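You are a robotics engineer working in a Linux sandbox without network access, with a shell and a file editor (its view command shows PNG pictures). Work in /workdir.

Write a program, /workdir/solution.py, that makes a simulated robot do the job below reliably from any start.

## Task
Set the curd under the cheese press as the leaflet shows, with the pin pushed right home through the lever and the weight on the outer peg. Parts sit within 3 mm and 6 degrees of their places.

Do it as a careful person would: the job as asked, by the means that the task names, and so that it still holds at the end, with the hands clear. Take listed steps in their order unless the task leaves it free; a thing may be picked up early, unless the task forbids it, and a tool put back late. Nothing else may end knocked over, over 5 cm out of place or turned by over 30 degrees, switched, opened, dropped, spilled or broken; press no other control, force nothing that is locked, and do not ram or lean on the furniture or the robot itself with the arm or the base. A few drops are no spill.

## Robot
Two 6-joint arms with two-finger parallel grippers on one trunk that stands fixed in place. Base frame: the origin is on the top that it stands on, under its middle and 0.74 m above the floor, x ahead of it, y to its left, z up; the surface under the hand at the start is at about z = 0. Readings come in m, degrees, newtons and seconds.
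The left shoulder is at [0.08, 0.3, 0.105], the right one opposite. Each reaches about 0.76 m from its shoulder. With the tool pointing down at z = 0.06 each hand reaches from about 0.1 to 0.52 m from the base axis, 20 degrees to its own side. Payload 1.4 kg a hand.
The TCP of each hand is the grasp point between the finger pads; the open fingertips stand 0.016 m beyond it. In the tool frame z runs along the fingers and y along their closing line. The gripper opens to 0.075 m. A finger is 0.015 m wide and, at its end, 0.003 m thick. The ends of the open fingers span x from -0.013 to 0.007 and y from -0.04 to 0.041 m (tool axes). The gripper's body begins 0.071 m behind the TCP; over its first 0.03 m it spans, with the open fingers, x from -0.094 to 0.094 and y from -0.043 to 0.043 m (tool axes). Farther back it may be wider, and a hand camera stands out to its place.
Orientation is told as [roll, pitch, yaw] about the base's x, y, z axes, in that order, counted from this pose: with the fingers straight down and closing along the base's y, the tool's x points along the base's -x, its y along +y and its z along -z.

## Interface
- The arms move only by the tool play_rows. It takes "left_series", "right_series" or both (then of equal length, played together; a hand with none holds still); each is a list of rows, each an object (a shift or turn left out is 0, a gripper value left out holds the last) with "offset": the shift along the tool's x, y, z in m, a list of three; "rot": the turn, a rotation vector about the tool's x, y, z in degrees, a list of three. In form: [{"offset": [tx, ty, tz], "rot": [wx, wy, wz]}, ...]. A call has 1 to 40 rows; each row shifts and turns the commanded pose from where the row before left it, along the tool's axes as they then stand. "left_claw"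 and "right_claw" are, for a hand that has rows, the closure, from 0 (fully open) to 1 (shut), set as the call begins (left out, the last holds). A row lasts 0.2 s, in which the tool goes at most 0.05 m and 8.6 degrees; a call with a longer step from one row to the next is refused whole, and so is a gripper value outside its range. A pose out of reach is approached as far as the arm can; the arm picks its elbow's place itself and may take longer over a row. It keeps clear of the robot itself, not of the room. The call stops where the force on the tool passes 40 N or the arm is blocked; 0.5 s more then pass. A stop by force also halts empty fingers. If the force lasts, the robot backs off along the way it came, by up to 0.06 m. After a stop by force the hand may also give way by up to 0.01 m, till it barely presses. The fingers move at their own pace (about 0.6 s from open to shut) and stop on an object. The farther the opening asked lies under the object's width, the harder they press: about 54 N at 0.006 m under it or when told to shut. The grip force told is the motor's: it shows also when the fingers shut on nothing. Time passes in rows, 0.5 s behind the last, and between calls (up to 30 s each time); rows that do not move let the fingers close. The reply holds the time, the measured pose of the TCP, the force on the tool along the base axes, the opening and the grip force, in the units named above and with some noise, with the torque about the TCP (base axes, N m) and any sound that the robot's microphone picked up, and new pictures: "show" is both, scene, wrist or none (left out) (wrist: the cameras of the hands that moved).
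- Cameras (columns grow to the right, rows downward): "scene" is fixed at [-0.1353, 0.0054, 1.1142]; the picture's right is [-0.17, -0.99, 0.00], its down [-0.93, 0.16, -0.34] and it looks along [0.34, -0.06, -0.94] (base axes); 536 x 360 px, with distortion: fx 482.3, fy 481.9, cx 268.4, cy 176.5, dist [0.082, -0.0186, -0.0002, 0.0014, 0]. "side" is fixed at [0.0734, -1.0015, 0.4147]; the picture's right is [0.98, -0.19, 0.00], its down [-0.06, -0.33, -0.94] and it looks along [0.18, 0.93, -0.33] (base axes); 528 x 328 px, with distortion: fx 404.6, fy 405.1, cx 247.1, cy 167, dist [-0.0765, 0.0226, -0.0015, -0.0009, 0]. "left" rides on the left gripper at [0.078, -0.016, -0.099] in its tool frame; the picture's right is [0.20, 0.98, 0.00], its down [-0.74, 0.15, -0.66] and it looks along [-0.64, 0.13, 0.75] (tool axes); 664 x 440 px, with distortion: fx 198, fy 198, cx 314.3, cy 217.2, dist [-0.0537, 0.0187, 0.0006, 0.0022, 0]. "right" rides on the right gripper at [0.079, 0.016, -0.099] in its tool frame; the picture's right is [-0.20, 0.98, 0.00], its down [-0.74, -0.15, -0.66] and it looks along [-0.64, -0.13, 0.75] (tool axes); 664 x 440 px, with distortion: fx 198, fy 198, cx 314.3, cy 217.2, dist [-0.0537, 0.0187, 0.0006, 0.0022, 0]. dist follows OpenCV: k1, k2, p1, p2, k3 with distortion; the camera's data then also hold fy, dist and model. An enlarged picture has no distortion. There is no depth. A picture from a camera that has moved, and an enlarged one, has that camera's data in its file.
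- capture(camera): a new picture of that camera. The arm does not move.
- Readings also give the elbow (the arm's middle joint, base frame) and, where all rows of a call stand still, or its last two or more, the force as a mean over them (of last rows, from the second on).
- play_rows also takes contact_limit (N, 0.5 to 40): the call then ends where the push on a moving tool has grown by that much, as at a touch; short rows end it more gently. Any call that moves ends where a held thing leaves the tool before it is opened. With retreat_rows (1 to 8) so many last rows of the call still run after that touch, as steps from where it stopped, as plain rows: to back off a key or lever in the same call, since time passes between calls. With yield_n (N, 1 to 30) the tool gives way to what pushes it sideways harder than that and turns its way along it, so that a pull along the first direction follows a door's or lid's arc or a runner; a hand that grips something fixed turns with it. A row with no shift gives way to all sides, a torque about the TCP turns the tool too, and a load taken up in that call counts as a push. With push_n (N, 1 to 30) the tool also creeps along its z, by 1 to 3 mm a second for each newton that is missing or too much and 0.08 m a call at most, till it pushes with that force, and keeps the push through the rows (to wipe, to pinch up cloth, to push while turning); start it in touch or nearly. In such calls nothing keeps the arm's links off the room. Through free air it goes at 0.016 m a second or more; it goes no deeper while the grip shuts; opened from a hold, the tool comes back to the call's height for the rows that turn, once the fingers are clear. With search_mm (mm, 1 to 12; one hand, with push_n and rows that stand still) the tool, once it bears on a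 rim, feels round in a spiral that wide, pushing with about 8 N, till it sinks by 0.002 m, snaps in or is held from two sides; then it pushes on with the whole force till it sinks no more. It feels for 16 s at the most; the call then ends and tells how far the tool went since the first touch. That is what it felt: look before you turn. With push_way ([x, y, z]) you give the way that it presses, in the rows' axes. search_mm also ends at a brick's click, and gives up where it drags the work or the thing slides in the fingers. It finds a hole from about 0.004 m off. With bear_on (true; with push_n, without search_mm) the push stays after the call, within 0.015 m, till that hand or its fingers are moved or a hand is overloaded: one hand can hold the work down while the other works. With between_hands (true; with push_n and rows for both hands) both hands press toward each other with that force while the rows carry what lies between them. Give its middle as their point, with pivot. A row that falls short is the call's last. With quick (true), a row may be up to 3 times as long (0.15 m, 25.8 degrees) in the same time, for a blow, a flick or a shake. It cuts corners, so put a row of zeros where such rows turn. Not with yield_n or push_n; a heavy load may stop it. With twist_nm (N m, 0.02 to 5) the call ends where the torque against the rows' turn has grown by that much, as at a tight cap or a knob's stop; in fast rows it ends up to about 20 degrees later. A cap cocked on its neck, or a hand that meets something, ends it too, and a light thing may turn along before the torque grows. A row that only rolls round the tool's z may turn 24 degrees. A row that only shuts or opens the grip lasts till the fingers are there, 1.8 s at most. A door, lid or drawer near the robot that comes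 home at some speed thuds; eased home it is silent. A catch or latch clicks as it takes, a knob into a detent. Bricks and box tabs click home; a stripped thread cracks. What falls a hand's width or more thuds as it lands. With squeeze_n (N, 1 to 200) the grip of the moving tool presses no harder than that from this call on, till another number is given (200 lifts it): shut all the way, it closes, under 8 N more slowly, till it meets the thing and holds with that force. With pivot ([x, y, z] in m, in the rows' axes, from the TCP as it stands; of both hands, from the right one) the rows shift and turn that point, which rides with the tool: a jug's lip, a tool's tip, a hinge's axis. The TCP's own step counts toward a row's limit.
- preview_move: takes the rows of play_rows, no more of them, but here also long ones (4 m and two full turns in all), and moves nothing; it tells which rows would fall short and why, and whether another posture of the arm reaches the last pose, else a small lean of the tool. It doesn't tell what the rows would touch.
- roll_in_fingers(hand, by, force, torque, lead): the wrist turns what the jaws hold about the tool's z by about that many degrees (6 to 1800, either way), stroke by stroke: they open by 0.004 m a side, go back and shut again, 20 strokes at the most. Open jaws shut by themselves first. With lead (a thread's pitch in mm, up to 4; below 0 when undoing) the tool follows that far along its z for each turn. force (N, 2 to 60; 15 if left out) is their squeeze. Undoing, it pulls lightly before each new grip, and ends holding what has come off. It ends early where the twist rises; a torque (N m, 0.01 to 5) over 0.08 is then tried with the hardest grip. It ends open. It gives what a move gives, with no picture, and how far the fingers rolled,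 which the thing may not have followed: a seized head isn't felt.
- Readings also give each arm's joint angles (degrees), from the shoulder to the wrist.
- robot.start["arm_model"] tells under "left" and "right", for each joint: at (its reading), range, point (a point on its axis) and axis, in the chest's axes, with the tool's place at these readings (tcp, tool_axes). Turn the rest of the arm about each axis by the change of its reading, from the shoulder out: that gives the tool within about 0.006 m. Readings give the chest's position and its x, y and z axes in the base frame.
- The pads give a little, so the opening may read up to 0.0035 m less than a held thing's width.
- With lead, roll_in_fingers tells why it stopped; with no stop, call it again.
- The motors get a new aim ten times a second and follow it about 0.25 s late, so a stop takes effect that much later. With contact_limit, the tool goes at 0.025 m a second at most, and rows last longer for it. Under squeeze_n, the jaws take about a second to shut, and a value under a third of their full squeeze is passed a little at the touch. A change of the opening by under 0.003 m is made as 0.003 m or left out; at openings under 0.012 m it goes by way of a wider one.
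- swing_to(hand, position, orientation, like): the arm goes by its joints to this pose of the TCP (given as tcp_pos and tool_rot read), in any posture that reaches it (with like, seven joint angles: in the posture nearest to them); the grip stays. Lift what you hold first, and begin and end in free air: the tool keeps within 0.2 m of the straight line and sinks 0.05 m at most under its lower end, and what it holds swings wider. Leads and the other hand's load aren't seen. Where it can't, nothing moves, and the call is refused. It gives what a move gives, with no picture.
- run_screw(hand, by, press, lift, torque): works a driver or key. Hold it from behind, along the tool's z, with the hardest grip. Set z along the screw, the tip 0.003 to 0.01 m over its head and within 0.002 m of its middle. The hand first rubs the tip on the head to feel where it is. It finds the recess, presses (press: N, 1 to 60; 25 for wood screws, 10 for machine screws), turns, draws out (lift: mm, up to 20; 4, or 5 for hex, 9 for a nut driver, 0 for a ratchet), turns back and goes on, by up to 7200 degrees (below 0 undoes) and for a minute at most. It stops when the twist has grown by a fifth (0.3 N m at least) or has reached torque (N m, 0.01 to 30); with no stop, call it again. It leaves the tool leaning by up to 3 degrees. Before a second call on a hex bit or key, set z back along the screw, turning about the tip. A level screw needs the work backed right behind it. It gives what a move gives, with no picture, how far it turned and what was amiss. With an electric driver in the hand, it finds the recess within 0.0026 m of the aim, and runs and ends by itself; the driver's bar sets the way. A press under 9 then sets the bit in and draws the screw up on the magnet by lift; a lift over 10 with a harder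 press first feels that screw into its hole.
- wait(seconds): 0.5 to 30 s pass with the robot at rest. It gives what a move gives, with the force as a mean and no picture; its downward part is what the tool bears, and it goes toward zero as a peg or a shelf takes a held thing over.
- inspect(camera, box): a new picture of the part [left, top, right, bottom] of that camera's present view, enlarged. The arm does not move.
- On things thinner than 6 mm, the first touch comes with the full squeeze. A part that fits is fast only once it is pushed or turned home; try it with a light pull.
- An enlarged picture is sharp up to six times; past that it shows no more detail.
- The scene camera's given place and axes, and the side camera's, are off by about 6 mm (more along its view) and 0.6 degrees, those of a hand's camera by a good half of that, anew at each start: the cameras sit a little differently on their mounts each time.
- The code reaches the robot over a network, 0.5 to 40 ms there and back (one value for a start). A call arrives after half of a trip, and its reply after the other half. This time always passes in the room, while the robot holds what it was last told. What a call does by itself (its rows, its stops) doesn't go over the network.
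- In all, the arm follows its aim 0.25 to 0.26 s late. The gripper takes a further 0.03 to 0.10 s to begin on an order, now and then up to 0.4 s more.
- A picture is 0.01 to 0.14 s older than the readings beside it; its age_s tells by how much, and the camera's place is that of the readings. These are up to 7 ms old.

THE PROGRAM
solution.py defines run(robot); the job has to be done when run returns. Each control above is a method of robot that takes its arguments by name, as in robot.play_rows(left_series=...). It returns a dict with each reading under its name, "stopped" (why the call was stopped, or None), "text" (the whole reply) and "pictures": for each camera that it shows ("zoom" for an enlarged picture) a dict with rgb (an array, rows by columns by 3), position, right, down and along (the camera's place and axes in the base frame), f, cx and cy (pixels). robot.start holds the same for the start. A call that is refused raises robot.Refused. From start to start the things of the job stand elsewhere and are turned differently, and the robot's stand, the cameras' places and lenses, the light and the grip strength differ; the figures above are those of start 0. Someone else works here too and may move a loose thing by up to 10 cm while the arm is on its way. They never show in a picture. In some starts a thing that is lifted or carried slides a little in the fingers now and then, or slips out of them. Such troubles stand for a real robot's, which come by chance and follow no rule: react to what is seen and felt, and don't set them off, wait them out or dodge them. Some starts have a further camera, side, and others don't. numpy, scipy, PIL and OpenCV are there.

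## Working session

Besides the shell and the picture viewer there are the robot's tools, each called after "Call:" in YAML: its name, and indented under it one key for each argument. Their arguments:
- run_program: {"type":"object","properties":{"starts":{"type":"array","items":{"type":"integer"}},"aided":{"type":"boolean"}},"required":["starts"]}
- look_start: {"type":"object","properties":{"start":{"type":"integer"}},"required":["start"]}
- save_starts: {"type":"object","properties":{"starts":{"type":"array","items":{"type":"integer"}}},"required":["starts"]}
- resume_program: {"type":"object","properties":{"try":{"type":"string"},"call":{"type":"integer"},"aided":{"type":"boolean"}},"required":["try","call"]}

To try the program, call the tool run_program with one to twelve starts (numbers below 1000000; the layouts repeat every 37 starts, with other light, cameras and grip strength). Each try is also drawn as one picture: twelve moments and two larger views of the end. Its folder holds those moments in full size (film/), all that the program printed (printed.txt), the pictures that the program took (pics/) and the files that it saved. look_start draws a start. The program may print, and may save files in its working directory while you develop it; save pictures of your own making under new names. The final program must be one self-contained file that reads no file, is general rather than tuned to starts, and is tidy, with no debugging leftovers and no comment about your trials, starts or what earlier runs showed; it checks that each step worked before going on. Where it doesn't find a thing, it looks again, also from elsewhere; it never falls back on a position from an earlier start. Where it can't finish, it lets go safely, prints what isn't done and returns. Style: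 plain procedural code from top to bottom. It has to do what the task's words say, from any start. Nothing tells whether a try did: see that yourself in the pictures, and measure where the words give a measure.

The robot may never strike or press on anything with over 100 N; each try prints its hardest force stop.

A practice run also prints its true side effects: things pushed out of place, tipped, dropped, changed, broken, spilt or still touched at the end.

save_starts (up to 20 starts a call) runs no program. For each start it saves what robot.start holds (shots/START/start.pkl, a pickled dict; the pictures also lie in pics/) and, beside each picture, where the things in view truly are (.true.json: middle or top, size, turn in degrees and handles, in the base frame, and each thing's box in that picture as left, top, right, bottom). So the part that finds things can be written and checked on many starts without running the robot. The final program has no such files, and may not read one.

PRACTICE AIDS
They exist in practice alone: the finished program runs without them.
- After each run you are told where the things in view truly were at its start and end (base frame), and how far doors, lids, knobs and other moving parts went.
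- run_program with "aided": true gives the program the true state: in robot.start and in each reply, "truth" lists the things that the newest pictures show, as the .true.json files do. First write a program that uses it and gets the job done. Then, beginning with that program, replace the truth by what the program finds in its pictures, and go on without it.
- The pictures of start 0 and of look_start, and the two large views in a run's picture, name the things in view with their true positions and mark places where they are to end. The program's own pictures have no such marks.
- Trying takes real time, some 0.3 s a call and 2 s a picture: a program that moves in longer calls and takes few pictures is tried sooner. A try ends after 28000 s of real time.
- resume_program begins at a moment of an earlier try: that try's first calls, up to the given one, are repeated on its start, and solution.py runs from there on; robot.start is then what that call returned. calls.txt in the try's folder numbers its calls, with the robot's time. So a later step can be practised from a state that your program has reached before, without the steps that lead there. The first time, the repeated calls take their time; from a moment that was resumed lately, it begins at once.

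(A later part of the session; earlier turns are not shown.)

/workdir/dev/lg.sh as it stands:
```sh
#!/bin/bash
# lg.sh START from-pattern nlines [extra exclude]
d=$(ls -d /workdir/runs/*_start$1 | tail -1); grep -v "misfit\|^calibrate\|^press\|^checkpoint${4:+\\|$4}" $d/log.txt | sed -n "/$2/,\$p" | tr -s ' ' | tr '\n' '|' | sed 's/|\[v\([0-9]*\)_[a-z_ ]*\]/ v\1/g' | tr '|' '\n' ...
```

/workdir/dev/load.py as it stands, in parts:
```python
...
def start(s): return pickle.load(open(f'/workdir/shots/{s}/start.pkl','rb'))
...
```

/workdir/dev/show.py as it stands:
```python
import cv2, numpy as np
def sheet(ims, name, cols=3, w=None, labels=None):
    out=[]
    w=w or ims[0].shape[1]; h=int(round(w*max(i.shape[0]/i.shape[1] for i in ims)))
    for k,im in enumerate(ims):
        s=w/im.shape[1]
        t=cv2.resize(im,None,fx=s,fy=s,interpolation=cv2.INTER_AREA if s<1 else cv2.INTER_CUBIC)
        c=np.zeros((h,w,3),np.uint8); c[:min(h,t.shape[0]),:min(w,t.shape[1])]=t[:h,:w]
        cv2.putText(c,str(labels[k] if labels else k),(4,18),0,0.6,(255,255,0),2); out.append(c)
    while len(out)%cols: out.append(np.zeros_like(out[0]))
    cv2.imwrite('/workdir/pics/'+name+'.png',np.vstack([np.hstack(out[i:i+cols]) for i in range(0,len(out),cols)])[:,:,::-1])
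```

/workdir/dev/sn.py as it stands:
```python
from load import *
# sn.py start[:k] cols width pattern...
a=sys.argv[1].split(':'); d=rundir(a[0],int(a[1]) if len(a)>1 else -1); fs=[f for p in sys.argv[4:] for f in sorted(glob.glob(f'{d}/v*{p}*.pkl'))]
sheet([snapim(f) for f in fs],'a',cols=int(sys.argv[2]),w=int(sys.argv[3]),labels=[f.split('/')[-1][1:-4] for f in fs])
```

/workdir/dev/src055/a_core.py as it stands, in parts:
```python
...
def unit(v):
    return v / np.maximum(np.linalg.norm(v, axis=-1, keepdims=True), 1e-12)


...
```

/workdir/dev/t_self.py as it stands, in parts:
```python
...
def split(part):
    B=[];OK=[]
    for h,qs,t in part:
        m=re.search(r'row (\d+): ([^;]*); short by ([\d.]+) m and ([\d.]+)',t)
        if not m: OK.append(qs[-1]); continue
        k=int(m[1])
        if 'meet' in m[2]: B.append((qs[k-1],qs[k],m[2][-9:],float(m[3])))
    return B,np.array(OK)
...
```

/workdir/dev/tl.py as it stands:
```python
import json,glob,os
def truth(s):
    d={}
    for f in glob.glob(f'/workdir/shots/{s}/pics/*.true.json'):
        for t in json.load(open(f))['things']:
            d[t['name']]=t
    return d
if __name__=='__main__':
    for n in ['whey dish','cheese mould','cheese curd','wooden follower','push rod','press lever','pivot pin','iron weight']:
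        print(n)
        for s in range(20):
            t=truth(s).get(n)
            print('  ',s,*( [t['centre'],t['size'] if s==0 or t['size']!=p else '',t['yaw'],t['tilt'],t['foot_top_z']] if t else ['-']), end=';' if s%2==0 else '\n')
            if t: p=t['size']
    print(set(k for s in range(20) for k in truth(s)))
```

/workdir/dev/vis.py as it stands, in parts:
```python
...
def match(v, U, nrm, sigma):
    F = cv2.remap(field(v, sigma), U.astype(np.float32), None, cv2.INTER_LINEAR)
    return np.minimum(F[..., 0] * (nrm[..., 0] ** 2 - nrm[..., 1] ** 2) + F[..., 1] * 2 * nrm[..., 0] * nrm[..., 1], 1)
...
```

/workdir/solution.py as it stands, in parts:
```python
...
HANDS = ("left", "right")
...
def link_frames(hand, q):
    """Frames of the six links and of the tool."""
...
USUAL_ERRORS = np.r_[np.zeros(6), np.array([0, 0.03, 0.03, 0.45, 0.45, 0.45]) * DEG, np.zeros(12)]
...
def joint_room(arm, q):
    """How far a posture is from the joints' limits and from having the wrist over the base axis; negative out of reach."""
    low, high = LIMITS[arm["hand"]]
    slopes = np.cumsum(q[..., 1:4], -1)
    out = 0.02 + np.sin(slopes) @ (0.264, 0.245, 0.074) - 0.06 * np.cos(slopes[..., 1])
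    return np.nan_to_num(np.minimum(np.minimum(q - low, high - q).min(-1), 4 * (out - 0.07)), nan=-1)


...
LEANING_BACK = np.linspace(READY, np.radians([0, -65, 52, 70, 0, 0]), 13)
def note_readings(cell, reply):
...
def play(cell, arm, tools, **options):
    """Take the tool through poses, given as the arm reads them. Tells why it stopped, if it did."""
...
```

```bash
cd /workdir; for d in runs/06[01]_start* runs/055_start*; do echo "$d $(grep -c "^TEXT.*take that pose" $d/log.txt) $(grep -c "^TEXT.*at its end" $d/log.txt) $(grep -c '^survey' $d/log.txt) $(grep -c TROUBLE $d/log.txt)"; done; grep -h "^TEXT" runs/06[01]_start*/log.txt runs/055*/log.txt | sed 's/TEXT [0-9]* //; s/[0-9.]\+/N/g' | sort | uniq -c | sort -rn | head -20 | cut -c1-250; grep -n "swing_to" dev/*.py | head
```

```text
runs/060_start197 2 0 2 1
runs/060_start57 4 0 1 0
runs/060_start58 0 0 1 0
runs/060_start59 1 1 1 0
runs/060_start60 4 0 1 0
runs/060_start61 1 0 2 1
runs/060_start63 2 0 1 0
runs/060_start64 6 0 1 1
runs/060_start67 7 0 2 1
runs/060_start94 9 0 3 3
runs/060_start95 0 0 1 0
runs/060_start96 3 0 2 2
runs/061_start222 5 0 1 0
runs/061_start223 0 0 1 0
runs/061_start224 4 0 2 0
runs/061_start225 7 0 1 0
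runs/061_start226 26 0 3 1
runs/061_start227 3 0 1 0
runs/061_start228 4 0 1 2
runs/061_start229 19 1 4 24
runs/061_start230 5 0 2 1
runs/061_start231 1 0 1 17
runs/061_start232 2 0 1 0
runs/061_start233 3 0 1 0
runs/055_start197 5 0 4 6
runs/055_start198 2 0 1 1
runs/055_start199 4 2 1 0
runs/055_start200 3 0 1 0
runs/055_start201 6 0 1 0
runs/055_start202 3 0 1 0
runs/055_start203 5 0 1 0
runs/055_start204 3 0 1 1
runs/055_start205 3 0 1 0
runs/055_start206 4 0 2 1
runs/055_start207 3 0 2 2
runs/055_start208 1 0 1 0
    104 play_rows ["right hand out of reach, approached as far as the arm can: row N (row N: the arm can't take that pose from this posture; short by N m and N degrees)"]
     56 play_rows ["left hand out of reach, approached as far as the arm can: row N (row N: the arm can't take that pose from this posture; short by N m and N degrees)"]
      6 play_rows ['stopped in row N (right hand): the held thing left the tool; the commanded pose is now the measured one']
      3 play_rows ['stopped in row N (left hand): the held thing left the tool; the commanded pose is now the measured one']
      3 play_rows ['left hand out of reach, approached as far as the arm can: row N (row N: joint N at its end (N is at the shoulder); short by N m and N degrees)']
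      1 play_rows ['right hand out of reach, approached as far as the arm can: row N (row N: joint N at its end (N is at the shoulder); short by N m and N degrees)']
      1 play_rows ["left hand out of reach, approached as far as the arm can: row N (row N: the arm would meet the robot's body; short by N m and N degrees)"]
dev/e1.py:14:    r=robot.swing_to(hand=h,position=C[:3,3].tolist(),orientation=rpy(C).tolist()); print(r['text']); print(list(r)); show('swing',r,C)
dev/e2.py:23:    def go(h,T): return robot.swing_to(hand=h,position=T[:3,3].tolist(),orientation=rpy(T).tolist())
dev/e3.py:7:        return robot.swing_to(hand=h,position=T[:3,3].tolist(),orientation=rpy(T).tolist())
dev/x_swing.py:5:        r = cell["robot"].swing_to(hand=arm["hand"], position=tool[:3, 3].tolist(), orientation=Rotation.from_matrix(tool[:3, :3]).as_euler("xyz", degrees=True).tolist(), like=like.tolist())
```

```bash
cd /workdir; cat src/a_core.py; grep -n "^TEXT" runs/061_start229/log.txt | cut -c1-200
```

```text
"""Assemble the lever cheese press: dish, mould, curd, follower, push rod, lever, pin, weight.

Things are found by fitting their shapes to the pictures. The press serves as the
gauge on which the cameras and the arms' joint errors are calibrated. Units are metres and radians.
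"""
import cv2
import numpy as np
from scipy.ndimage import uniform_filter1d
from scipy.optimize import least_squares
from scipy.sparse.csgraph import dijkstra
from scipy.spatial import ConvexHull
from scipy.spatial.transform import Rotation

MM = 0.001
DEG = np.pi / 180
X, Y, Z = np.eye(3)
HANDS = ("left", "right")


class Trouble(Exception):
    """A step did not work out."""


# ---------------------------------------------------------------- poses (4 x 4, stackable)

def unit(v):
    return v / np.maximum(np.linalg.norm(v, axis=-1, keepdims=True), 1e-12)


def pose(rot=np.eye(3), pos=(0, 0, 0)):
    rot, pos = np.asarray(rot, float), np.asarray(pos, float)
    out = np.zeros(np.broadcast_shapes(rot.shape[:-2], pos.shape[:-1]) + (4, 4))
    out[..., :3, :3], out[..., :3, 3], out[..., 3, 3] = rot, pos, 1
    return out


def shift(pos):
    return pose(pos=pos)


def turn(axis, angle):
    """Turn about coordinate axis 0, 1 or 2."""
    rot = np.zeros(np.shape(angle) + (3, 3))
    i, j = (axis + 1) % 3, (axis + 2) % 3
    rot[..., axis, axis] = 1
    rot[..., i, i] = rot[..., j, j] = np.cos(angle)
    rot[..., j, i], rot[..., i, j] = np.sin(angle), -np.sin(angle)
    return pose(rot)


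def twist(v):
    """Pose from a shift and a rotation vector."""
    v = np.asarray(v, float)
    return pose(Rotation.from_rotvec(v[..., 3:].reshape(-1, 3)).as_matrix().reshape(v.shape[:-1] + (3, 3)), v[..., :3])


def untwist(frame):
    rot = Rotation.from_matrix(frame[..., :3, :3].reshape(-1, 3, 3)).as_rotvec()
    return np.concatenate([frame[..., :3, 3], rot.reshape(frame.shape[:-2] + (3,))], -1)


def inverse(frame):
    rot = np.swapaxes(frame[..., :3, :3], -1, -2)
    return pose(rot, -(rot @ frame[..., :3, 3:])[..., 0])


def carry(frame, points):
    """Points (n x 3) taken through one pose or a stack of poses."""
    return np.asarray(points) @ np.swapaxes(frame[..., :3, :3], -1, -2) + frame[..., None, :3, 3]


def nudged(frame, v):
    """The pose shifted, and turned about its own origin, along the world's axes."""
    step = twist(v)
    return pose(step[..., :3, :3] @ frame[..., :3, :3], step[..., :3, 3] + frame[..., :3, 3])


def gap_between(frame, goal):
    """The nudge that takes a pose to the goal."""
    return untwist(pose(goal[..., :3, :3] @ np.swapaxes(frame[..., :3, :3], -1, -2), goal[..., :3, 3] - frame[..., :3, 3]))


def grid(*axes):
    return np.stack(np.meshgrid(*axes, indexing="ij"), -1).reshape(-1, len(axes))


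def span(half, step):
    return np.arange(-round(half / step), round(half / step) + 1) * step


def batches(count, size):
    return [slice(first, first + size) for first in range(0, count, size)]


def spread(along, about, rot=np.eye(3)):
    """Covariance of a nudge from deviations along and about the axes of rot."""
    full = np.kron(np.eye(2), rot)
    return full @ np.diag(np.r_[np.broadcast_to(along, 3), np.broadcast_to(about, 3)] ** 2) @ full.T


def spread_at(frame, source, covariance):
    """Covariance of a pose that hangs rigidly on another with this covariance."""
    lever = np.eye(6)
    lever[:3, 3:] = np.cross(frame[:3, 3] - source[:3, 3], np.eye(3))
    return lever @ covariance @ lever.T


# ---------------------------------------------------------------- arm kinematics
# Joints: base yaw, shoulder, elbow, wrist pitch, wrist side (0 in the arm's plane), roll.

SHOULDER = {"left": np.array([0.06, 0.3, 0.105]), "right": np.array([0.06, -0.3, 0.105])}
LINKS = [((0, 0, 0), 2), ((0.02, 0, 0), 1), ((0, 0, 0.264), 1), ((-0.06, 0, 0.245), 1), ((0, 0, 0.074), 0), ((0, 0, 0), 2)]
TCP = np.array([0.044, 0, 0.1664])
LIMITS = {"left": np.radians([[-173, -88, 20, -88, -88, -118], [148, 118, 175, 88, 88, 118]]),
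          "right": np.radians([[-148, -88, 20, -88, -88, -118], [173, 118, 175, 88, 88, 118]])}
DOWN = turn(1, np.pi)
MOUNT = {hand: shift((0.0790, -0.0163 * side, -0.0990)) @ turn(2, (90 - 11.71 * side) * DEG) @ turn(0, -41.04 * DEG)
         for hand, side in zip(HANDS, (1, -1))}


def link_frames(hand, q):
    """Frames of the six links and of the tool."""
    frames, frame = [], shift(SHOULDER[hand])
    for (offset, axis), angle in zip(LINKS, np.moveaxis(q, -1, 0)):
        frame = frame @ shift(offset) @ turn(axis, angle)
        frames.append(frame)
    return frames + [frame @ shift(TCP)]


def solve_joints(hand, tool):
    """Joint angles for tool poses; NaN where a pose is out of reach."""
    upper, fore, kink = 0.264, np.hypot(0.245, 0.06), np.arctan2(0.06, 0.245)
    wrist = tool[..., :3, 3] - tool[..., :3, :3] @ TCP - SHOULDER[hand]
    yaw = np.arctan2(wrist[..., 1], wrist[..., 0])
    rot = turn(2, -yaw) @ tool
    side = -np.arcsin(np.clip(rot[..., 1, 2], -1, 1))
    pitch = np.arctan2(rot[..., 0, 2], rot[..., 2, 2]) % (2 * np.pi)
    rest = turn(0, -side) @ turn(1, -pitch) @ rot
    out = np.hypot(wrist[..., 0], wrist[..., 1]) - 0.02 - 0.074 * np.sin(pitch)
    up = wrist[..., 2] - 0.074 * np.cos(pitch)
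    bend = (out ** 2 + up ** 2 - upper ** 2 - fore ** 2) / (2 * upper * fore)
    elbow = np.where(abs(bend) < 1, np.arccos(np.clip(bend, -1, 1)), np.nan)
    shoulder = np.arctan2(out, up) - np.arctan2(fore * np.sin(elbow), upper + fore * bend)
    return np.stack([yaw, shoulder, elbow + kink, pitch - shoulder - elbow - kink, side,
                     np.arctan2(rest[..., 1, 0], rest[..., 0, 0])], -1)


def read_tool(reply, hand):
    rot = Rotation.from_euler("xyz", reply[hand + "_tool_rot"], degrees=True).as_matrix()
    return pose(rot, reply[hand + "_tcp_pos"]) @ DOWN


18:TEXT 17 play_rows ["right hand out of reach, approached as far as the arm can: row 8 (row 8: the arm can't take that pose from this posture; short by 0.02 m and 3.0 degrees)"]
19:TEXT 18 play_rows ["right hand out of reach, approached as far as the arm can: row 1 (row 1: the arm can't take that pose from this posture; short by 0.017 m and 2.0 degrees)"]
20:TEXT 19 play_rows ["right hand out of reach, approached as far as the arm can: row 1 (row 1: the arm can't take that pose from this posture; short by 0.016 m and 2.0 degrees)"]
49:TEXT 41 play_rows ["left hand out of reach, approached as far as the arm can: row 8 (row 8: the arm can't take that pose from this posture; short by 0.026 m and 4.0 degrees)"]
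127:TEXT 103 play_rows ["left hand out of reach, approached as far as the arm can: row 7 (row 7: the arm can't take that pose from this posture; short by 0.028 m and 4.0 degrees)"]
129:TEXT 105 play_rows ["right hand out of reach, approached as far as the arm can: row 8 (row 8: the arm can't take that pose from this posture; short by 0.026 m and 4.0 degrees)"]
381:TEXT 288 play_rows ["right hand out of reach, approached as far as the arm can: row 7 (row 7: the arm can't take that pose from this posture; short by 0.019 m and 3.0 degrees)"]
414:TEXT 326 play_rows ["right hand out of reach, approached as far as the arm can: row 8 (row 8: the arm can't take that pose from this posture; short by 0.027 m and 4.0 degrees)"]
415:TEXT 327 play_rows ["right hand out of reach, approached as far as the arm can: row 1 (row 1: the arm can't take that pose from this posture; short by 0.011 m and 2.0 degrees)"]
416:TEXT 328 play_rows ["right hand out of reach, approached as far as the arm can: row 1 (row 1: the arm can't take that pose from this posture; short by 0.01 m and 2.0 degrees)"]
417:TEXT 329 play_rows ["right hand out of reach, approached as far as the arm can: row 2 (row 2: the arm can't take that pose from this posture; short by 0.023 m and 3.0 degrees)"]
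427:TEXT 337 play_rows ["right hand out of reach, approached as far as the arm can: row 7 (row 7: the arm can't take that pose from this posture; short by 0.028 m and 4.0 degrees)"]
428:TEXT 338 play_rows ["right hand out of reach, approached as far as the arm can: row 2 (row 2: the arm can't take that pose from this posture; short by 0.02 m and 3.0 degrees)"]
464:TEXT 371 play_rows ["right hand out of reach, approached as far as the arm can: row 8 (row 8: the arm can't take that pose from this posture; short by 0.028 m and 4.0 degrees)"]
477:TEXT 381 play_rows ["left hand out of reach, approached as far as the arm can: row 8 (row 8: the arm can't take that pose from this posture; short by 0.02 m and 3.0 degrees)"]
538:TEXT 414 play_rows ["right hand out of reach, approached as far as the arm can: row 7 (row 7: the arm can't take that pose from this posture; short by 0.025 m and 4.0 degrees)"]
539:TEXT 415 play_rows ["right hand out of reach, approached as far as the arm can: row 1 (row 1: the arm can't take that pose from this posture; short by 0.023 m and 4.0 degrees)"]
540:TEXT 416 play_rows ["right hand out of reach, approached as far as the arm can: row 1 (row 1: the arm can't take that pose from this posture; short by 0.022 m and 4.0 degrees)"]
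541:TEXT 417 play_rows ["right hand out of reach, approached as far as the arm can: row 1 (row 1: the arm can't take that pose from this posture; short by 0.022 m and 4.0 degrees)"]
542:TEXT 419 play_rows ['right hand out of reach, approached as far as the arm can: row 8 (row 8: joint 4 at its end (1 is at the shoulder); short by 0.018 m and 3.0 degrees)']
```

```bash
cd /workdir/dev; cat x_swing.py; cat mk.sh; cat build.sh; cat final.sh; cat t_park.py | head -30; ls ../runs | grep -v start | head; grep -l "swing_to" ../runs/*/solution.py | head
```

```text
def swing(cell, arm, q):
    tool = link_frames(arm["hand"], q)[-1] @ inverse(DOWN)
    like = np.insert(np.degrees(q * JOINT_SIGNS[arm["hand"]]) + (0, 0, 0, 0, 90, 0), 2, 0)
    try:
        r = cell["robot"].swing_to(hand=arm["hand"], position=tool[:3, 3].tolist(), orientation=Rotation.from_matrix(tool[:3, :3]).as_euler("xyz", degrees=True).tolist(), like=like.tolist())
    except cell["robot"].Refused as e:
        print("refused", e); return
    note_readings(cell, r)
    print(r["t"], arm["hand"], np.degrees(arm["q"] - q).round(1), r["stopped"], [l for l in r["text"].split("\n") if not l.startswith(("left", "right", "chest", "t:"))])
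def run(robot):
    cell = set_up(robot)
    for arm in cell["arms"].values():
        for q in (LEANING_BACK[-1], READY, LEANING_BACK[-1], READY + np.radians([5, 0, 0, 0, 4, 3]), LEANING_BACK[-1]):
            swing(cell, arm, q)
#!/bin/bash
cd /workdir/dev; cat "$@" | grep -v '^from \(kin\|mot\|geo\|vis\) import' > ../solution.py
#!/bin/bash
# build.sh [extra dev file ...]
cd /workdir; cat src/[a-y]_*.py "$@" > solution.py
#!/bin/bash
# the tidy build
cd /workdir; python - <<'P'
import glob,re
t=''.join(open(f).read() for f in sorted(glob.glob('src/[a-x]_*.py')))
t=''.join(l for l in t.splitlines(True) if not l.rstrip().endswith('#dbg'))
t=t.replace('set_up(robot) if not RESUME else resume(robot)','set_up(robot)')
t=re.sub(r'\n{4,}','\n\n\n',t).rstrip()+'\n'
open('solution.py','w').write(t)
P
wc solution.py; grep -n "dbg\|RESUME\|say(\|snap(\|UNITS\|open(\|pickle" solution.py
from load import *
P=np.c_[grid(np.arange(0.04,0.6,0.015),np.arange(-0.58,0.58,0.015)),np.full(38*78,0.02)[:len(grid(np.arange(0.04,0.6,0.015),np.arange(-0.58,0.58,0.015)))]]
eyes=[np.array(start(s)['pictures']['scene']['position']) for s in range(20)]
print(np.array(eyes).round(2).tolist())
for q in ([140,30,65,70],[140,45,55,60],[125,0,95,75],[140,0,95,75],[140,15,80,70],[120,30,65,70],[145,20,70,80],[100,30,65,70]):
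    sol=[]
    for h,sd in zip(HANDS,(1,-1)):
        arm=dict(hand=h,errors=USUAL_ERRORS,load=0,gap=OPEN,q=np.radians([q[0]*sd]+q[1:]+[0,0]))
        sol+=arm_solids(arm)
    print(q,tool_pose(arm)[:3,3],np.array([100*(1-in_sight(e,P,sol).mean()) for e in eyes]).round().astype(int))
print(np.array([100*(1-in_sight(e,P,TRUNK+list(COLUMNS.values())).mean()) for e in eyes]).round().astype(int))
for s in range(20):
    r=start(s); print(s,[np.degrees(solve_joints(h,read_tool(r,h))).round().astype(int).tolist() for h in HANDS],end='; ')
../runs/004_start8/solution.py
../runs/005_start8/solution.py
../runs/006_start8/solution.py
../runs/007_start8/solution.py
../runs/008_start18/solution.py
../runs/009_start18/solution.py
../runs/022_start11/solution.py
```

```bash
cd /workdir/dev; cat ../runs/022_start11/printed.txt | cut -c1-400; cat > x_419.py <<'E'
def run(robot):
    print({k: v for k, v in robot.start.items() if "joint" in k or "tcp" in k or "rot" in k})
    arms = {hand: dict(hand=hand, errors=USUAL_ERRORS, held=None, load=0) for hand in HANDS}
    cell = {"robot": robot, "arms": arms}
    note_readings(cell, robot.start)
    arm = arms["right"]
    print(np.degrees(arm["q"]).round(1))
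    for k in range(5):
        nearest = abs(LEANING_BACK - arm["q"])[:, 1:4].sum(1).argmin()
        if nearest == 12: break
        play(cell, arm, link_frames(arm["hand"], LEANING_BACK[nearest:])[-1])
        print(nearest, np.degrees(arm["q"]).round(1), joint_room(arm, arm["q"]) / 4 + 0.07)
    print(np.degrees(LEANING_BACK).round(1), joint_room(arm, LEANING_BACK) / 4 + 0.07)
    play(cell, arm, link_frames(arm["hand"], LEANING_BACK[::-1][abs(LEANING_BACK[::-1] - arm["q"])[:, 1:4].sum(1).argmin():])[-1])
    print(np.degrees(arm["q"]).round(1), joint_room(arm, arm["q"]) / 4 + 0.07)
E
./build.sh dev/x_419.py; echo "RESUME=''" >> ../solution.py
```

```text
refused it found no way there; nothing moved
5.4 left [ 0.1  0.3 -0.3  0.3  0.3  0.1] None []
refused it found no way there; nothing moved
6.2 left [-0.2  0.2 -0.2  0.3 -0.4  0. ] None []
refused it found no way there; nothing moved
refused it found no way there; nothing moved
6.9 right [-0.2 -0.1  0.2  0.1 -0.4 -0.1] None []
refused it found no way there; nothing moved
7.7 right [-0.2  0.2 -0.2  0.1 -0.7 -0.4] None []
refused it found no way there; nothing moved
```

Call:
resume_program:
  try: "061_start229"
  call: 413

```text
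start 229: the program ran to its end; ended at 836 s after 3 calls; force stops 0; side effects: none; picture: runs/062_start229/film.png
truly, at the start (base frame, m): whey dish middle [0.317, 0.12, 0.011], turned 165.0 degrees; cheese mould middle [0.147, -0.109, 0.035], turned -109.0 degrees; cheese curd middle [0.283, 0.307, 0.028], turned -4.0 degrees; wooden follower middle [0.262, -0.285, 0.018], turned -95.0 degrees; push rod middle [0.15, -0.243, 0.022], turned -91.0 degrees; press lever middle [0.544, -0.438, 0.021], turned -76.0 degrees; pivot pin middle [0.336, -0.377, 0.01], turned -83.0 degrees; iron weight middle [0.258, -0.499, 0.023], turned 30.0 degrees; pin rest middle [0.35, -0.325, 0.014], turned -90.0 degrees; curd slate middle [0.337, 0.283, 0.004], turned -101.0 degrees; lever rest middle [0.445, -0.4, 0.007], turned -90.0 degrees; rod rest middle [0.255, -0.415, 0.01], turned -90.0 degrees; leaflet middle [0.514, 0.059, 0.133], turned -88.0 degrees; ripening cheese middle [0.65, -0.465, 0.034], turned -90.0 degrees; ripening cheese middle [0.65, -0.54, 0.034], turned -90.0 degrees; ripening slats middle [0.65, -0.54, 0.007], turned -90.0 degrees
truly, at the end (base frame, m): whey dish middle [0.301, -0.085, 0.031], turned -122.0 degrees; cheese mould middle [0.301, -0.084, 0.059], turned -139.0 degrees; cheese curd middle [0.301, -0.082, 0.048], turned -49.0 degrees; wooden follower middle [0.301, -0.084, 0.09], turned -63.0 degrees; push rod middle [-0.004, -0.056, 0.01], turned 71.0 degrees; press lever middle [0.544, -0.438, 0.021], turned -76.0 degrees; pivot pin middle [0.336, -0.377, 0.01], turned -83.0 degrees; iron weight middle [0.258, -0.499, 0.023], turned 30.0 degrees
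{'left_tcp_pos': [-0.0469, 0.2993, 0.532], 'left_tool_rot': [-180.0, -56.6, -179.8], 'left_joint angles': [-0.3, -66.9, 0.0, 55.1, 68.3, 89.9, 0.1], 'right_tcp_pos': [0.3559, -0.2974, 0.3042], 'right_tool_rot': [1.5, -50.4, -1.3], 'right_joint angles': [0.1, -20.4, 0.0, 90.8, 59.2, 89.6, 0.9], "right joints allow a turn about the tool's z of": [120.0, -120.0]}
[  0.2 -20.4  90.8  59.2  -0.4   0.9]
0 [-15.8 -39.8  72.2  65.1 -15.   -2.1] 0.004995848317367019
5 [  0.2 -64.7  51.7  70.2  -0.3  -0.1] -0.27005107665312594
[[  0.  -20.   90.   60.    0.    0. ]
 [  0.  -23.8  86.8  60.8   0.    0. ]
 [  0.  -27.5  83.7  61.7   0.    0. ]
 [  0.  -31.3  80.5  62.5   0.    0. ]
 [  0.  -35.   77.3  63.3   0.    0. ]
 [  0.  -38.8  74.2  64.2   0.    0. ]
 [  0.  -42.5  71.   65.    0.    0. ]
 [  0.  -46.2  67.8  65.8   0.    0. ]
 [  0.  -50.   64.7  66.7   0.    0. ]
 [  0.  -53.8  61.5  67.5   0.    0. ]
 [  0.  -57.5  58.3  68.3   0.    0. ]
 [  0.  -61.2  55.2  69.2   0.    0. ]
 [  0.  -65.   52.   70.    0.    0. ]] [ 0.19217305  0.16638027  0.1336424   0.0982136   0.06046574  0.02080791 -0.02031897 -0.06244805 -0.10509278 -0.14775345 -0.18992394 -0.23109855 -0.27077885]
[ 11.6 -41.4  73.5  64.7  11.6   1.2] -0.0017415481465583027
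```

```bash
cd /workdir/dev; cat > t_rod4.py <<'E'
from load import *
import re,os
rows=[]
for d in sorted(glob.glob('/workdir/runs/0[56]*_start*')):
    if not os.path.exists(d+'/log.txt'): continue
    L=open(d+'/log.txt').read().split('\n')
    tilt=None; last=None; feels=[]; ws=[]
    for l in L:
        m=re.match(r'TRUE push rod (\[.*\]) (\d+)',l)
        if m: tilt=int(m[2])
        m=re.match(r'\[(v\d+_grip_rod)\]',l)
        if m: last=m[1]
        if l.startswith('grip rod'): ws.append(l.split()[3])
        if l.startswith('settle'): feels=[]; t0=tilt
        if l.startswith('feel'): feels.append(float(re.findall(r'-?[\d.]+',l)[2]))
        if l.startswith('inside rod'):
            v=pickle.load(open(f'{d}/{last}.pkl','rb')); fr=v['things']['rod']
            e=unit(v['at'][:3,3]-fr[:3,3]); ang=np.degrees(np.arccos(e@fr[:3,2]))
            rows.append((ang,d[-12:],t0,feels,ws,l[11:])); ws=[]
for r in sorted(rows): print(round(r[0]),*r[1:])
E
export OMP_NUM_THREADS=1 OPENBLAS_NUM_THREADS=1; python t_rod4.py | tr -d "'"
```

```text
8 061_start229 9 [-4.8, -1.6, -0.9] [0.64, 0.8, 0.7, 0.69] [0.5 1.9 0.4]
15 051_start155 0 [-0.4] [0.8, 0.79, 0.89, 0.8] [0.4 0.6 0. ]
42 050_start157 0 [-0.2] [0.88, 0.88, 0.87, 0.94] [0.2 1.8 0.7]
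44 051_start170 1 [0.1] [0.87, 0.89, 0.89, 0.91] [0.1 0.7 0.2]
44 050_start148 0 [-0.0] [0.96, 0.91, 0.92, 0.94] [0.1 0.1 0.3]
44 /060_start63 0 [0.6] [0.88, 0.87, 0.9, 0.94] [-0.4  1.2  0.2]
44 052_start186 0 [-0.6] [0.91, 0.88, 0.83, 0.9] [0.6 0.6 0.3]
44 050_start177 0 [0.4] [0.86, 0.89, 0.91, 0.96] [-0.3  0.5  0.5]
44 061_start223 0 [-0.6] [0.91, 0.82, 0.8, 0.9] [0.9 0.3 0.2]
44 050_start179 1 [-0.7] [0.87, 0.9, 0.91, 0.91] [0.9 1.  0.4]
44 052_start188 1 [0.8] [0.86, 0.91, 0.91, 0.94] [-0.6  1.8  0.6]
44 052_start185 0 [-0.0] [0.97, 0.85, 0.86, 0.87] [0.1 1.1 0.2]
44 051_start149 0 [-1.3] [0.89, 0.88, 0.81, 0.93] [1.5 0.7 0.3]
45 050_start151 1 [-2.7, 0.6] [0.91, 0.93, 0.92, 0.97] [-0.5  0.4  0.1]
45 050_start154 1 [-0.3] [0.92, 0.89, 0.9, 0.94] [0.4 0.4 0.1]
45 /060_start96 1 [0.2] [0.85, 0.86, 0.87, 0.94] [-0.1  0.6  0.2]
45 /060_start60 0 [-0.8] [0.84, 0.91, 0.91, 0.96] [0.9 1.4 0.1]
45 050_start163 0 [-1.5] [0.92, 0.91, 0.92, 0.94] [1.6 1.2 0.6]
45 055_start203 0 [-0.7] [0.9, 0.92, 0.9, 0.93] [0.9 1.9 0.8]
45 051_start152 0 [-0.6] [0.87, 0.82, 0.81, 0.88] [0.7 0.6 0.4]
45 055_start207 1 [-0.3] [0.88, 0.89, 0.9, 0.93] [0.5 2.  0.6]
45 /060_start59 1 [-0.1] [0.52, 0.77, 0.92, 0.94] [0.2 1.6 0.9]
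45 055_start205 0 [0.1] [0.84, 0.89, 0.92, 0.95] [0.2 2.5 0.3]
45 055_start200 0 [-0.2] [0.9, 0.94, 0.94, 0.94] [0.1 1.8 0.9]
45 052_start196 0 [-1.1] [0.9, 0.93, 0.94, 0.97] [1.  1.1 0.5]
45 /060_start61 0 [0.8] [0.86, 0.86, 0.9, 0.95] [-0.7  1.5  0.6]
45 061_start233 0 [0.6] [0.92, 0.89, 0.91, 0.96] [-0.6  1.8  0.8]
45 052_start189 0 [0.6] [0.88, 0.81, 0.83, 0.9] [-0.6  1.2  0.4]
45 051_start161 1 [-1.0] [0.86, 0.95, 0.93, 0.95] [1.1 0.4 0.3]
45 061_start230 1 [0.7] [0.94, 0.86, 0.89, 0.96] [-0.5  1.3  0.5]
46 /060_start94 0 [0.4] [0.84, 0.9, 0.9, 0.93] [-0.4  0.6  0.2]
46 051_start174 0 [-0.2] [0.6, 0.86, 0.9, 0.94] [0.4 0.6 0.3]
46 052_start190 0 [-0.6] [0.87, 0.89, 0.85, 0.92] [0.6 1.6 0.8]
46 052_start191 0 [0.3] [0.86, 0.76, 0.82, 0.91] [-0.2  1.4  0.4]
46 055_start208 0 [1.0] [0.83, 0.86, 0.88, 0.88] [-0.9  1.5  0.6]
46 055_start199 1 [-0.1] [0.75, 0.9, 0.92, 0.93] [-0.   0.5  0.4]
46 050_start166 2 [0.3] [0.49, 0.57, 0.65, 0.97] [-0.3  1.2  1.6]
46 061_start226 1 [-0.2] [0.82, 0.82, 0.8, 0.86] [0.3 1.3 0.5]
46 052_start193 0 [-0.1] [0.92, 0.86, 0.82, 0.92] [0.2 0.9 0.1]
46 061_start227 0 [0.6] [0.91, 0.83, 0.84, 0.87] [-0.5  0.7  0.3]
46 055_start198 0 [-1.3] [0.89, 0.94, 0.87, 0.91] [1.4 1.2 0.5]
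47 061_start224 0 [-0.9] [0.86, 0.9, 0.9, 0.93] [1.  0.6 0.3]
47 061_start228 1 [-1.7] [0.89, 0.84, 0.82, 0.94] [1.9 0.4 0.5]
47 050_start172 0 [0.1] [0.87, 0.81, 0.89, 0.94] [-0.1  0.7  0.3]
47 052_start194 0 [1.0, -0.1] [0.84, 0.88, 0.93, 0.93] [0.2 0.6 0.4]
48 052_start187 3 [-0.8] [0.54, 0.58, 0.63, 0.77] [1.3 1.4 1. ]
52 055_start206 1 [-1.0] [0.91, 0.83, 0.86, 0.87] [1.3 1.7 0.5]
53 055_start202 1 [0.7] [0.93, 0.93, 0.94, 0.96] [-0.6  0.5  0.3]
53 061_start222 0 [0.9] [0.92, 0.95, 0.96, 0.97] [-0.9  1.9  0.4]
53 /060_start95 0 [-0.2] [0.88, 0.9, 0.89, 0.97] [0.3 1.6 0.4]
53 055_start201 0 [0.4] [0.94, 0.96, 0.92, 0.95] [-0.3  0.8  0.1]
54 051_start176 0 [-0.7] [0.92, 0.91, 0.85, 0.93] [0.9 0.5 0. ]
54 050_start175 1 [-0.2] [0.87, 0.81, 0.85, 0.93] [0.3 2.  0.9]
54 051_start164 1 [0.8] [0.94, 0.98, 0.92, 0.96] [-0.6  0.1  0.3]
54 052_start195 0 [0.9] [0.97, 0.87, 0.85, 0.95] [-0.8  1.2  0.6]
54 /060_start58 0 [1.2] [0.92, 0.9, 0.89, 0.9] [-1.1  0.4  0.3]
54 /060_start67 0 [-0.8] [0.97, 0.92, 0.94, 0.99] [0.9 0.2 0.4]
54 051_start178 1 [-1.0] [0.94, 0.83, 0.86, 0.95] [1.1 1.6 0.6]
54 061_start232 3 [0.4] [0.5, 0.55, 0.54, 0.59] [-0.5  2.   1. ]
55 051_start158 0 [-3.0, -0.4] [0.97, 0.95, 0.94, 0.99] [0.5 0.4 0.3]
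55 /060_start64 0 [0.2] [0.91, 0.93, 0.9, 0.91] [-0.2  1.   0.2]
55 050_start169 1 [-2.0, 0.6] [0.58, 0.89, 0.85, 0.95] [-0.5  0.6  0.2]
56 061_start225 0 [1.2] [0.86, 0.97, 0.95, 0.99] [-1.2  0.7  0.1]
71 050_start160 3 [0.2] [0.87, 0.91, 0.91, 0.87] [-0.1  2.2  0.2]
72 055_start204 2 [-0.8] [0.99, 0.98, 0.89, 0.93, 0.87, 0.96] [0.8 0.7 0.2]
72 060_start197 2 [0.8] [0.86, 0.96, 0.92, 1.0] [-0.7  1.3  0.6]
73 052_start192 3 [-2.0, 0.2] [0.91, 0.92, 0.96, 0.93, 1.0] [-0.3  0.8  0.3]
78 /060_start57 1 [-0.2] [0.87, 0.86, 0.85, 0.99] [0.1 1.1 0.6]
87 056_start197 1 [-0.1] [0.84, 0.93, 0.91, 0.93] [0.2 0.7 0.2]
87 055_start197 1 [-0.2] [0.88, 0.92, 0.91, 0.9, 0.96] [0.3 0.3 0.7]
89 051_start173 0 [-2.0] [0.84, 0.89, 0.87, 0.93] [2.2 0.7 0.4]
89 051_start167 0 [-0.3] [0.76, 0.91, 0.92, 0.98] [0.3 0.3 0.1]
```

```bash
cd /workdir/dev; grep -h "^ends" ../runs/06[01]*/log.txt ../runs/055*/log.txt | awk '{d=$4-$3; if ($2=="mould" || d>-0.004) print $2,$3,$4}' | sort | uniq -c | sort -k2,2 -k4,4n | tail -40; ./lg.sh 228 "===== mould" 40 ripening; export OMP_NUM_THREADS=1 OPENBLAS_NUM_THREADS=1; python sn.py 228 3 520 look_mould
```

```text
      1 mould 0.0534 0.0093
      1 mould 0.0695 0.0093
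      1 mould 0.0327 0.0211
      1 mould 0.0366 0.0226
      1 mould 0.0307 0.0229
      1 mould 0.0255 0.0233
      1 mould 0.038 0.0252
      1 mould 0.0254 0.0256
      1 mould 0.0408 0.0256
      1 mould 0.031 0.0257
      1 mould 0.0238 0.0259
      1 mould 0.0229 0.0277
      1 mould 0.0474 0.0296
      1 mould 0.042 0.0312
      1 mould 0.0402 0.0319
      1 mould 0.0381 0.0352
      1 mould 0.043 0.0353
      1 mould 0.0132 0.0705
      1 weight -0.0002 0.0
      1 weight -0.0005 0.0
      1 weight 0.0001 0.0
      1 weight 0.0006 0.0
      1 weight 0.0008 0.0
      1 weight 0.001 0.0
      1 weight 0.0011 0.0
      1 weight 0.0012 0.0
      1 weight 0.0017 0.0
      1 weight 0.0022 0.0
      1 weight 0.0027 0.0
      1 weight 0.0028 0.0
      1 weight 0.0031 0.0
      1 weight 0.0036 0.0
      1 weight 0.0038 0.0
      1 weight 0.0039 0.0
      2 weight 0.0003 0.0
      2 weight 0.0007 0.0
      2 weight 0.0009 0.0
      2 weight 0.0032 0.0
      3 weight 0.0015 0.0
      4 weight 0.0 0.0
===== mould
choose mould [5.35 5.8 ] 7.3 right None
plan right 5.8 15 [ 81. 9. 112. 25. -4. -7.] vetoes 0
look mould 0.79 [ 0.3 0.6 1.1 -0.4 0.3 0. ] [130.4 85.6 35.5] v029
ends mould 0.0229 0.0277
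TROUBLE the mould lies the other way round 
===== mould
choose mould [-inf -inf] -0.13 left [123. 32. 30. 47. 81. -47.]
TEXT 103 play_rows ["left hand out of reach, approached as far as the arm can: row 8 (row 8: the arm can't take that pose from this posture; short by 
look mould 0.85 [-2.2 0.4 -1.3 -0.8 0.5 -0. ] [127.9 85.5 34.2] v030
ends mould 0.0132 0.0705
TROUBLE the mould lies the other way round 
===== mould
choose mould [5.35 5.72] 7.22 right None
plan right 5.72 15 [ 77. 13. 106. 34. -20. -37.] vetoes 0
look mould 0.85 [ 0.6 1.6 0.7 0.4 0.2 -0. ] [128.7 86.8 34.9] v031
ends mould 0.0568 0.0007
plan right 5.67 15 [ 77. 13. 106. 34. -20. -38.] vetoes 0
settle [ 1.29 0.24 -1.12 -0.07 -0.13 -0.72] 1
look mould 0.83 [ 0. -0.1 0.2 0.3 0.1 -0. ] [128.8 86.6 35.1] v032
ends mould 0.0593 0.001
plan right 5.7 15 [ 77. 13. 106. 34. -20. -38.] vetoes 0
settle [-0.2 -0.72 -0.1 0.04 0.17 0.17] 3
feel [-0.3 0.3 -1.9 0. 0.4 -0.1] [ 0.7 -0.3 2.4]
closed mould 0.0598 [-1. 0.2 -1.1 0. 0.4 -0. ]
TRUE cheese mould [130, 86, 70] 0 v033
grip mould 0.88 0.88 [ 0.2 0.3 -0.7 -0.1 -0.2 0.1] 0.0598
plan right 2.88 0 [ 46. 1. 115. 33. -13. -25.] vetoes 0
TRUE cheese mould [297, -38, 111] 0 v034
grip mould 0.81 0.81 [-0.1 0.2 0.1 -0.1 -0.3 0. ] 0.0598
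TRUE cheese mould [300, -36, 92] 1 v035
host dish 0.78 [-0.4 0.9 0.4 0.1 0.2 0. ] v036
TRUE cheese mould [300, -36, 91] 1 v037
grip mould 0.84 0.84 [ 0. -0.1 0. 0.1 0. -0.1] 0.0598
TRUE cheese mould [300, -35, 82] 1
TRUE cheese mould [300, -35, 80] 1
TRUE cheese mould [300, -35, 81] 1
TRUE cheese mould [300, -35, 82] 1
settle [ 0.41 -0.12 -0.53 0.09 -0.07 -0.01] 4
TRUE cheese mould [300, -35, 60] 0
```

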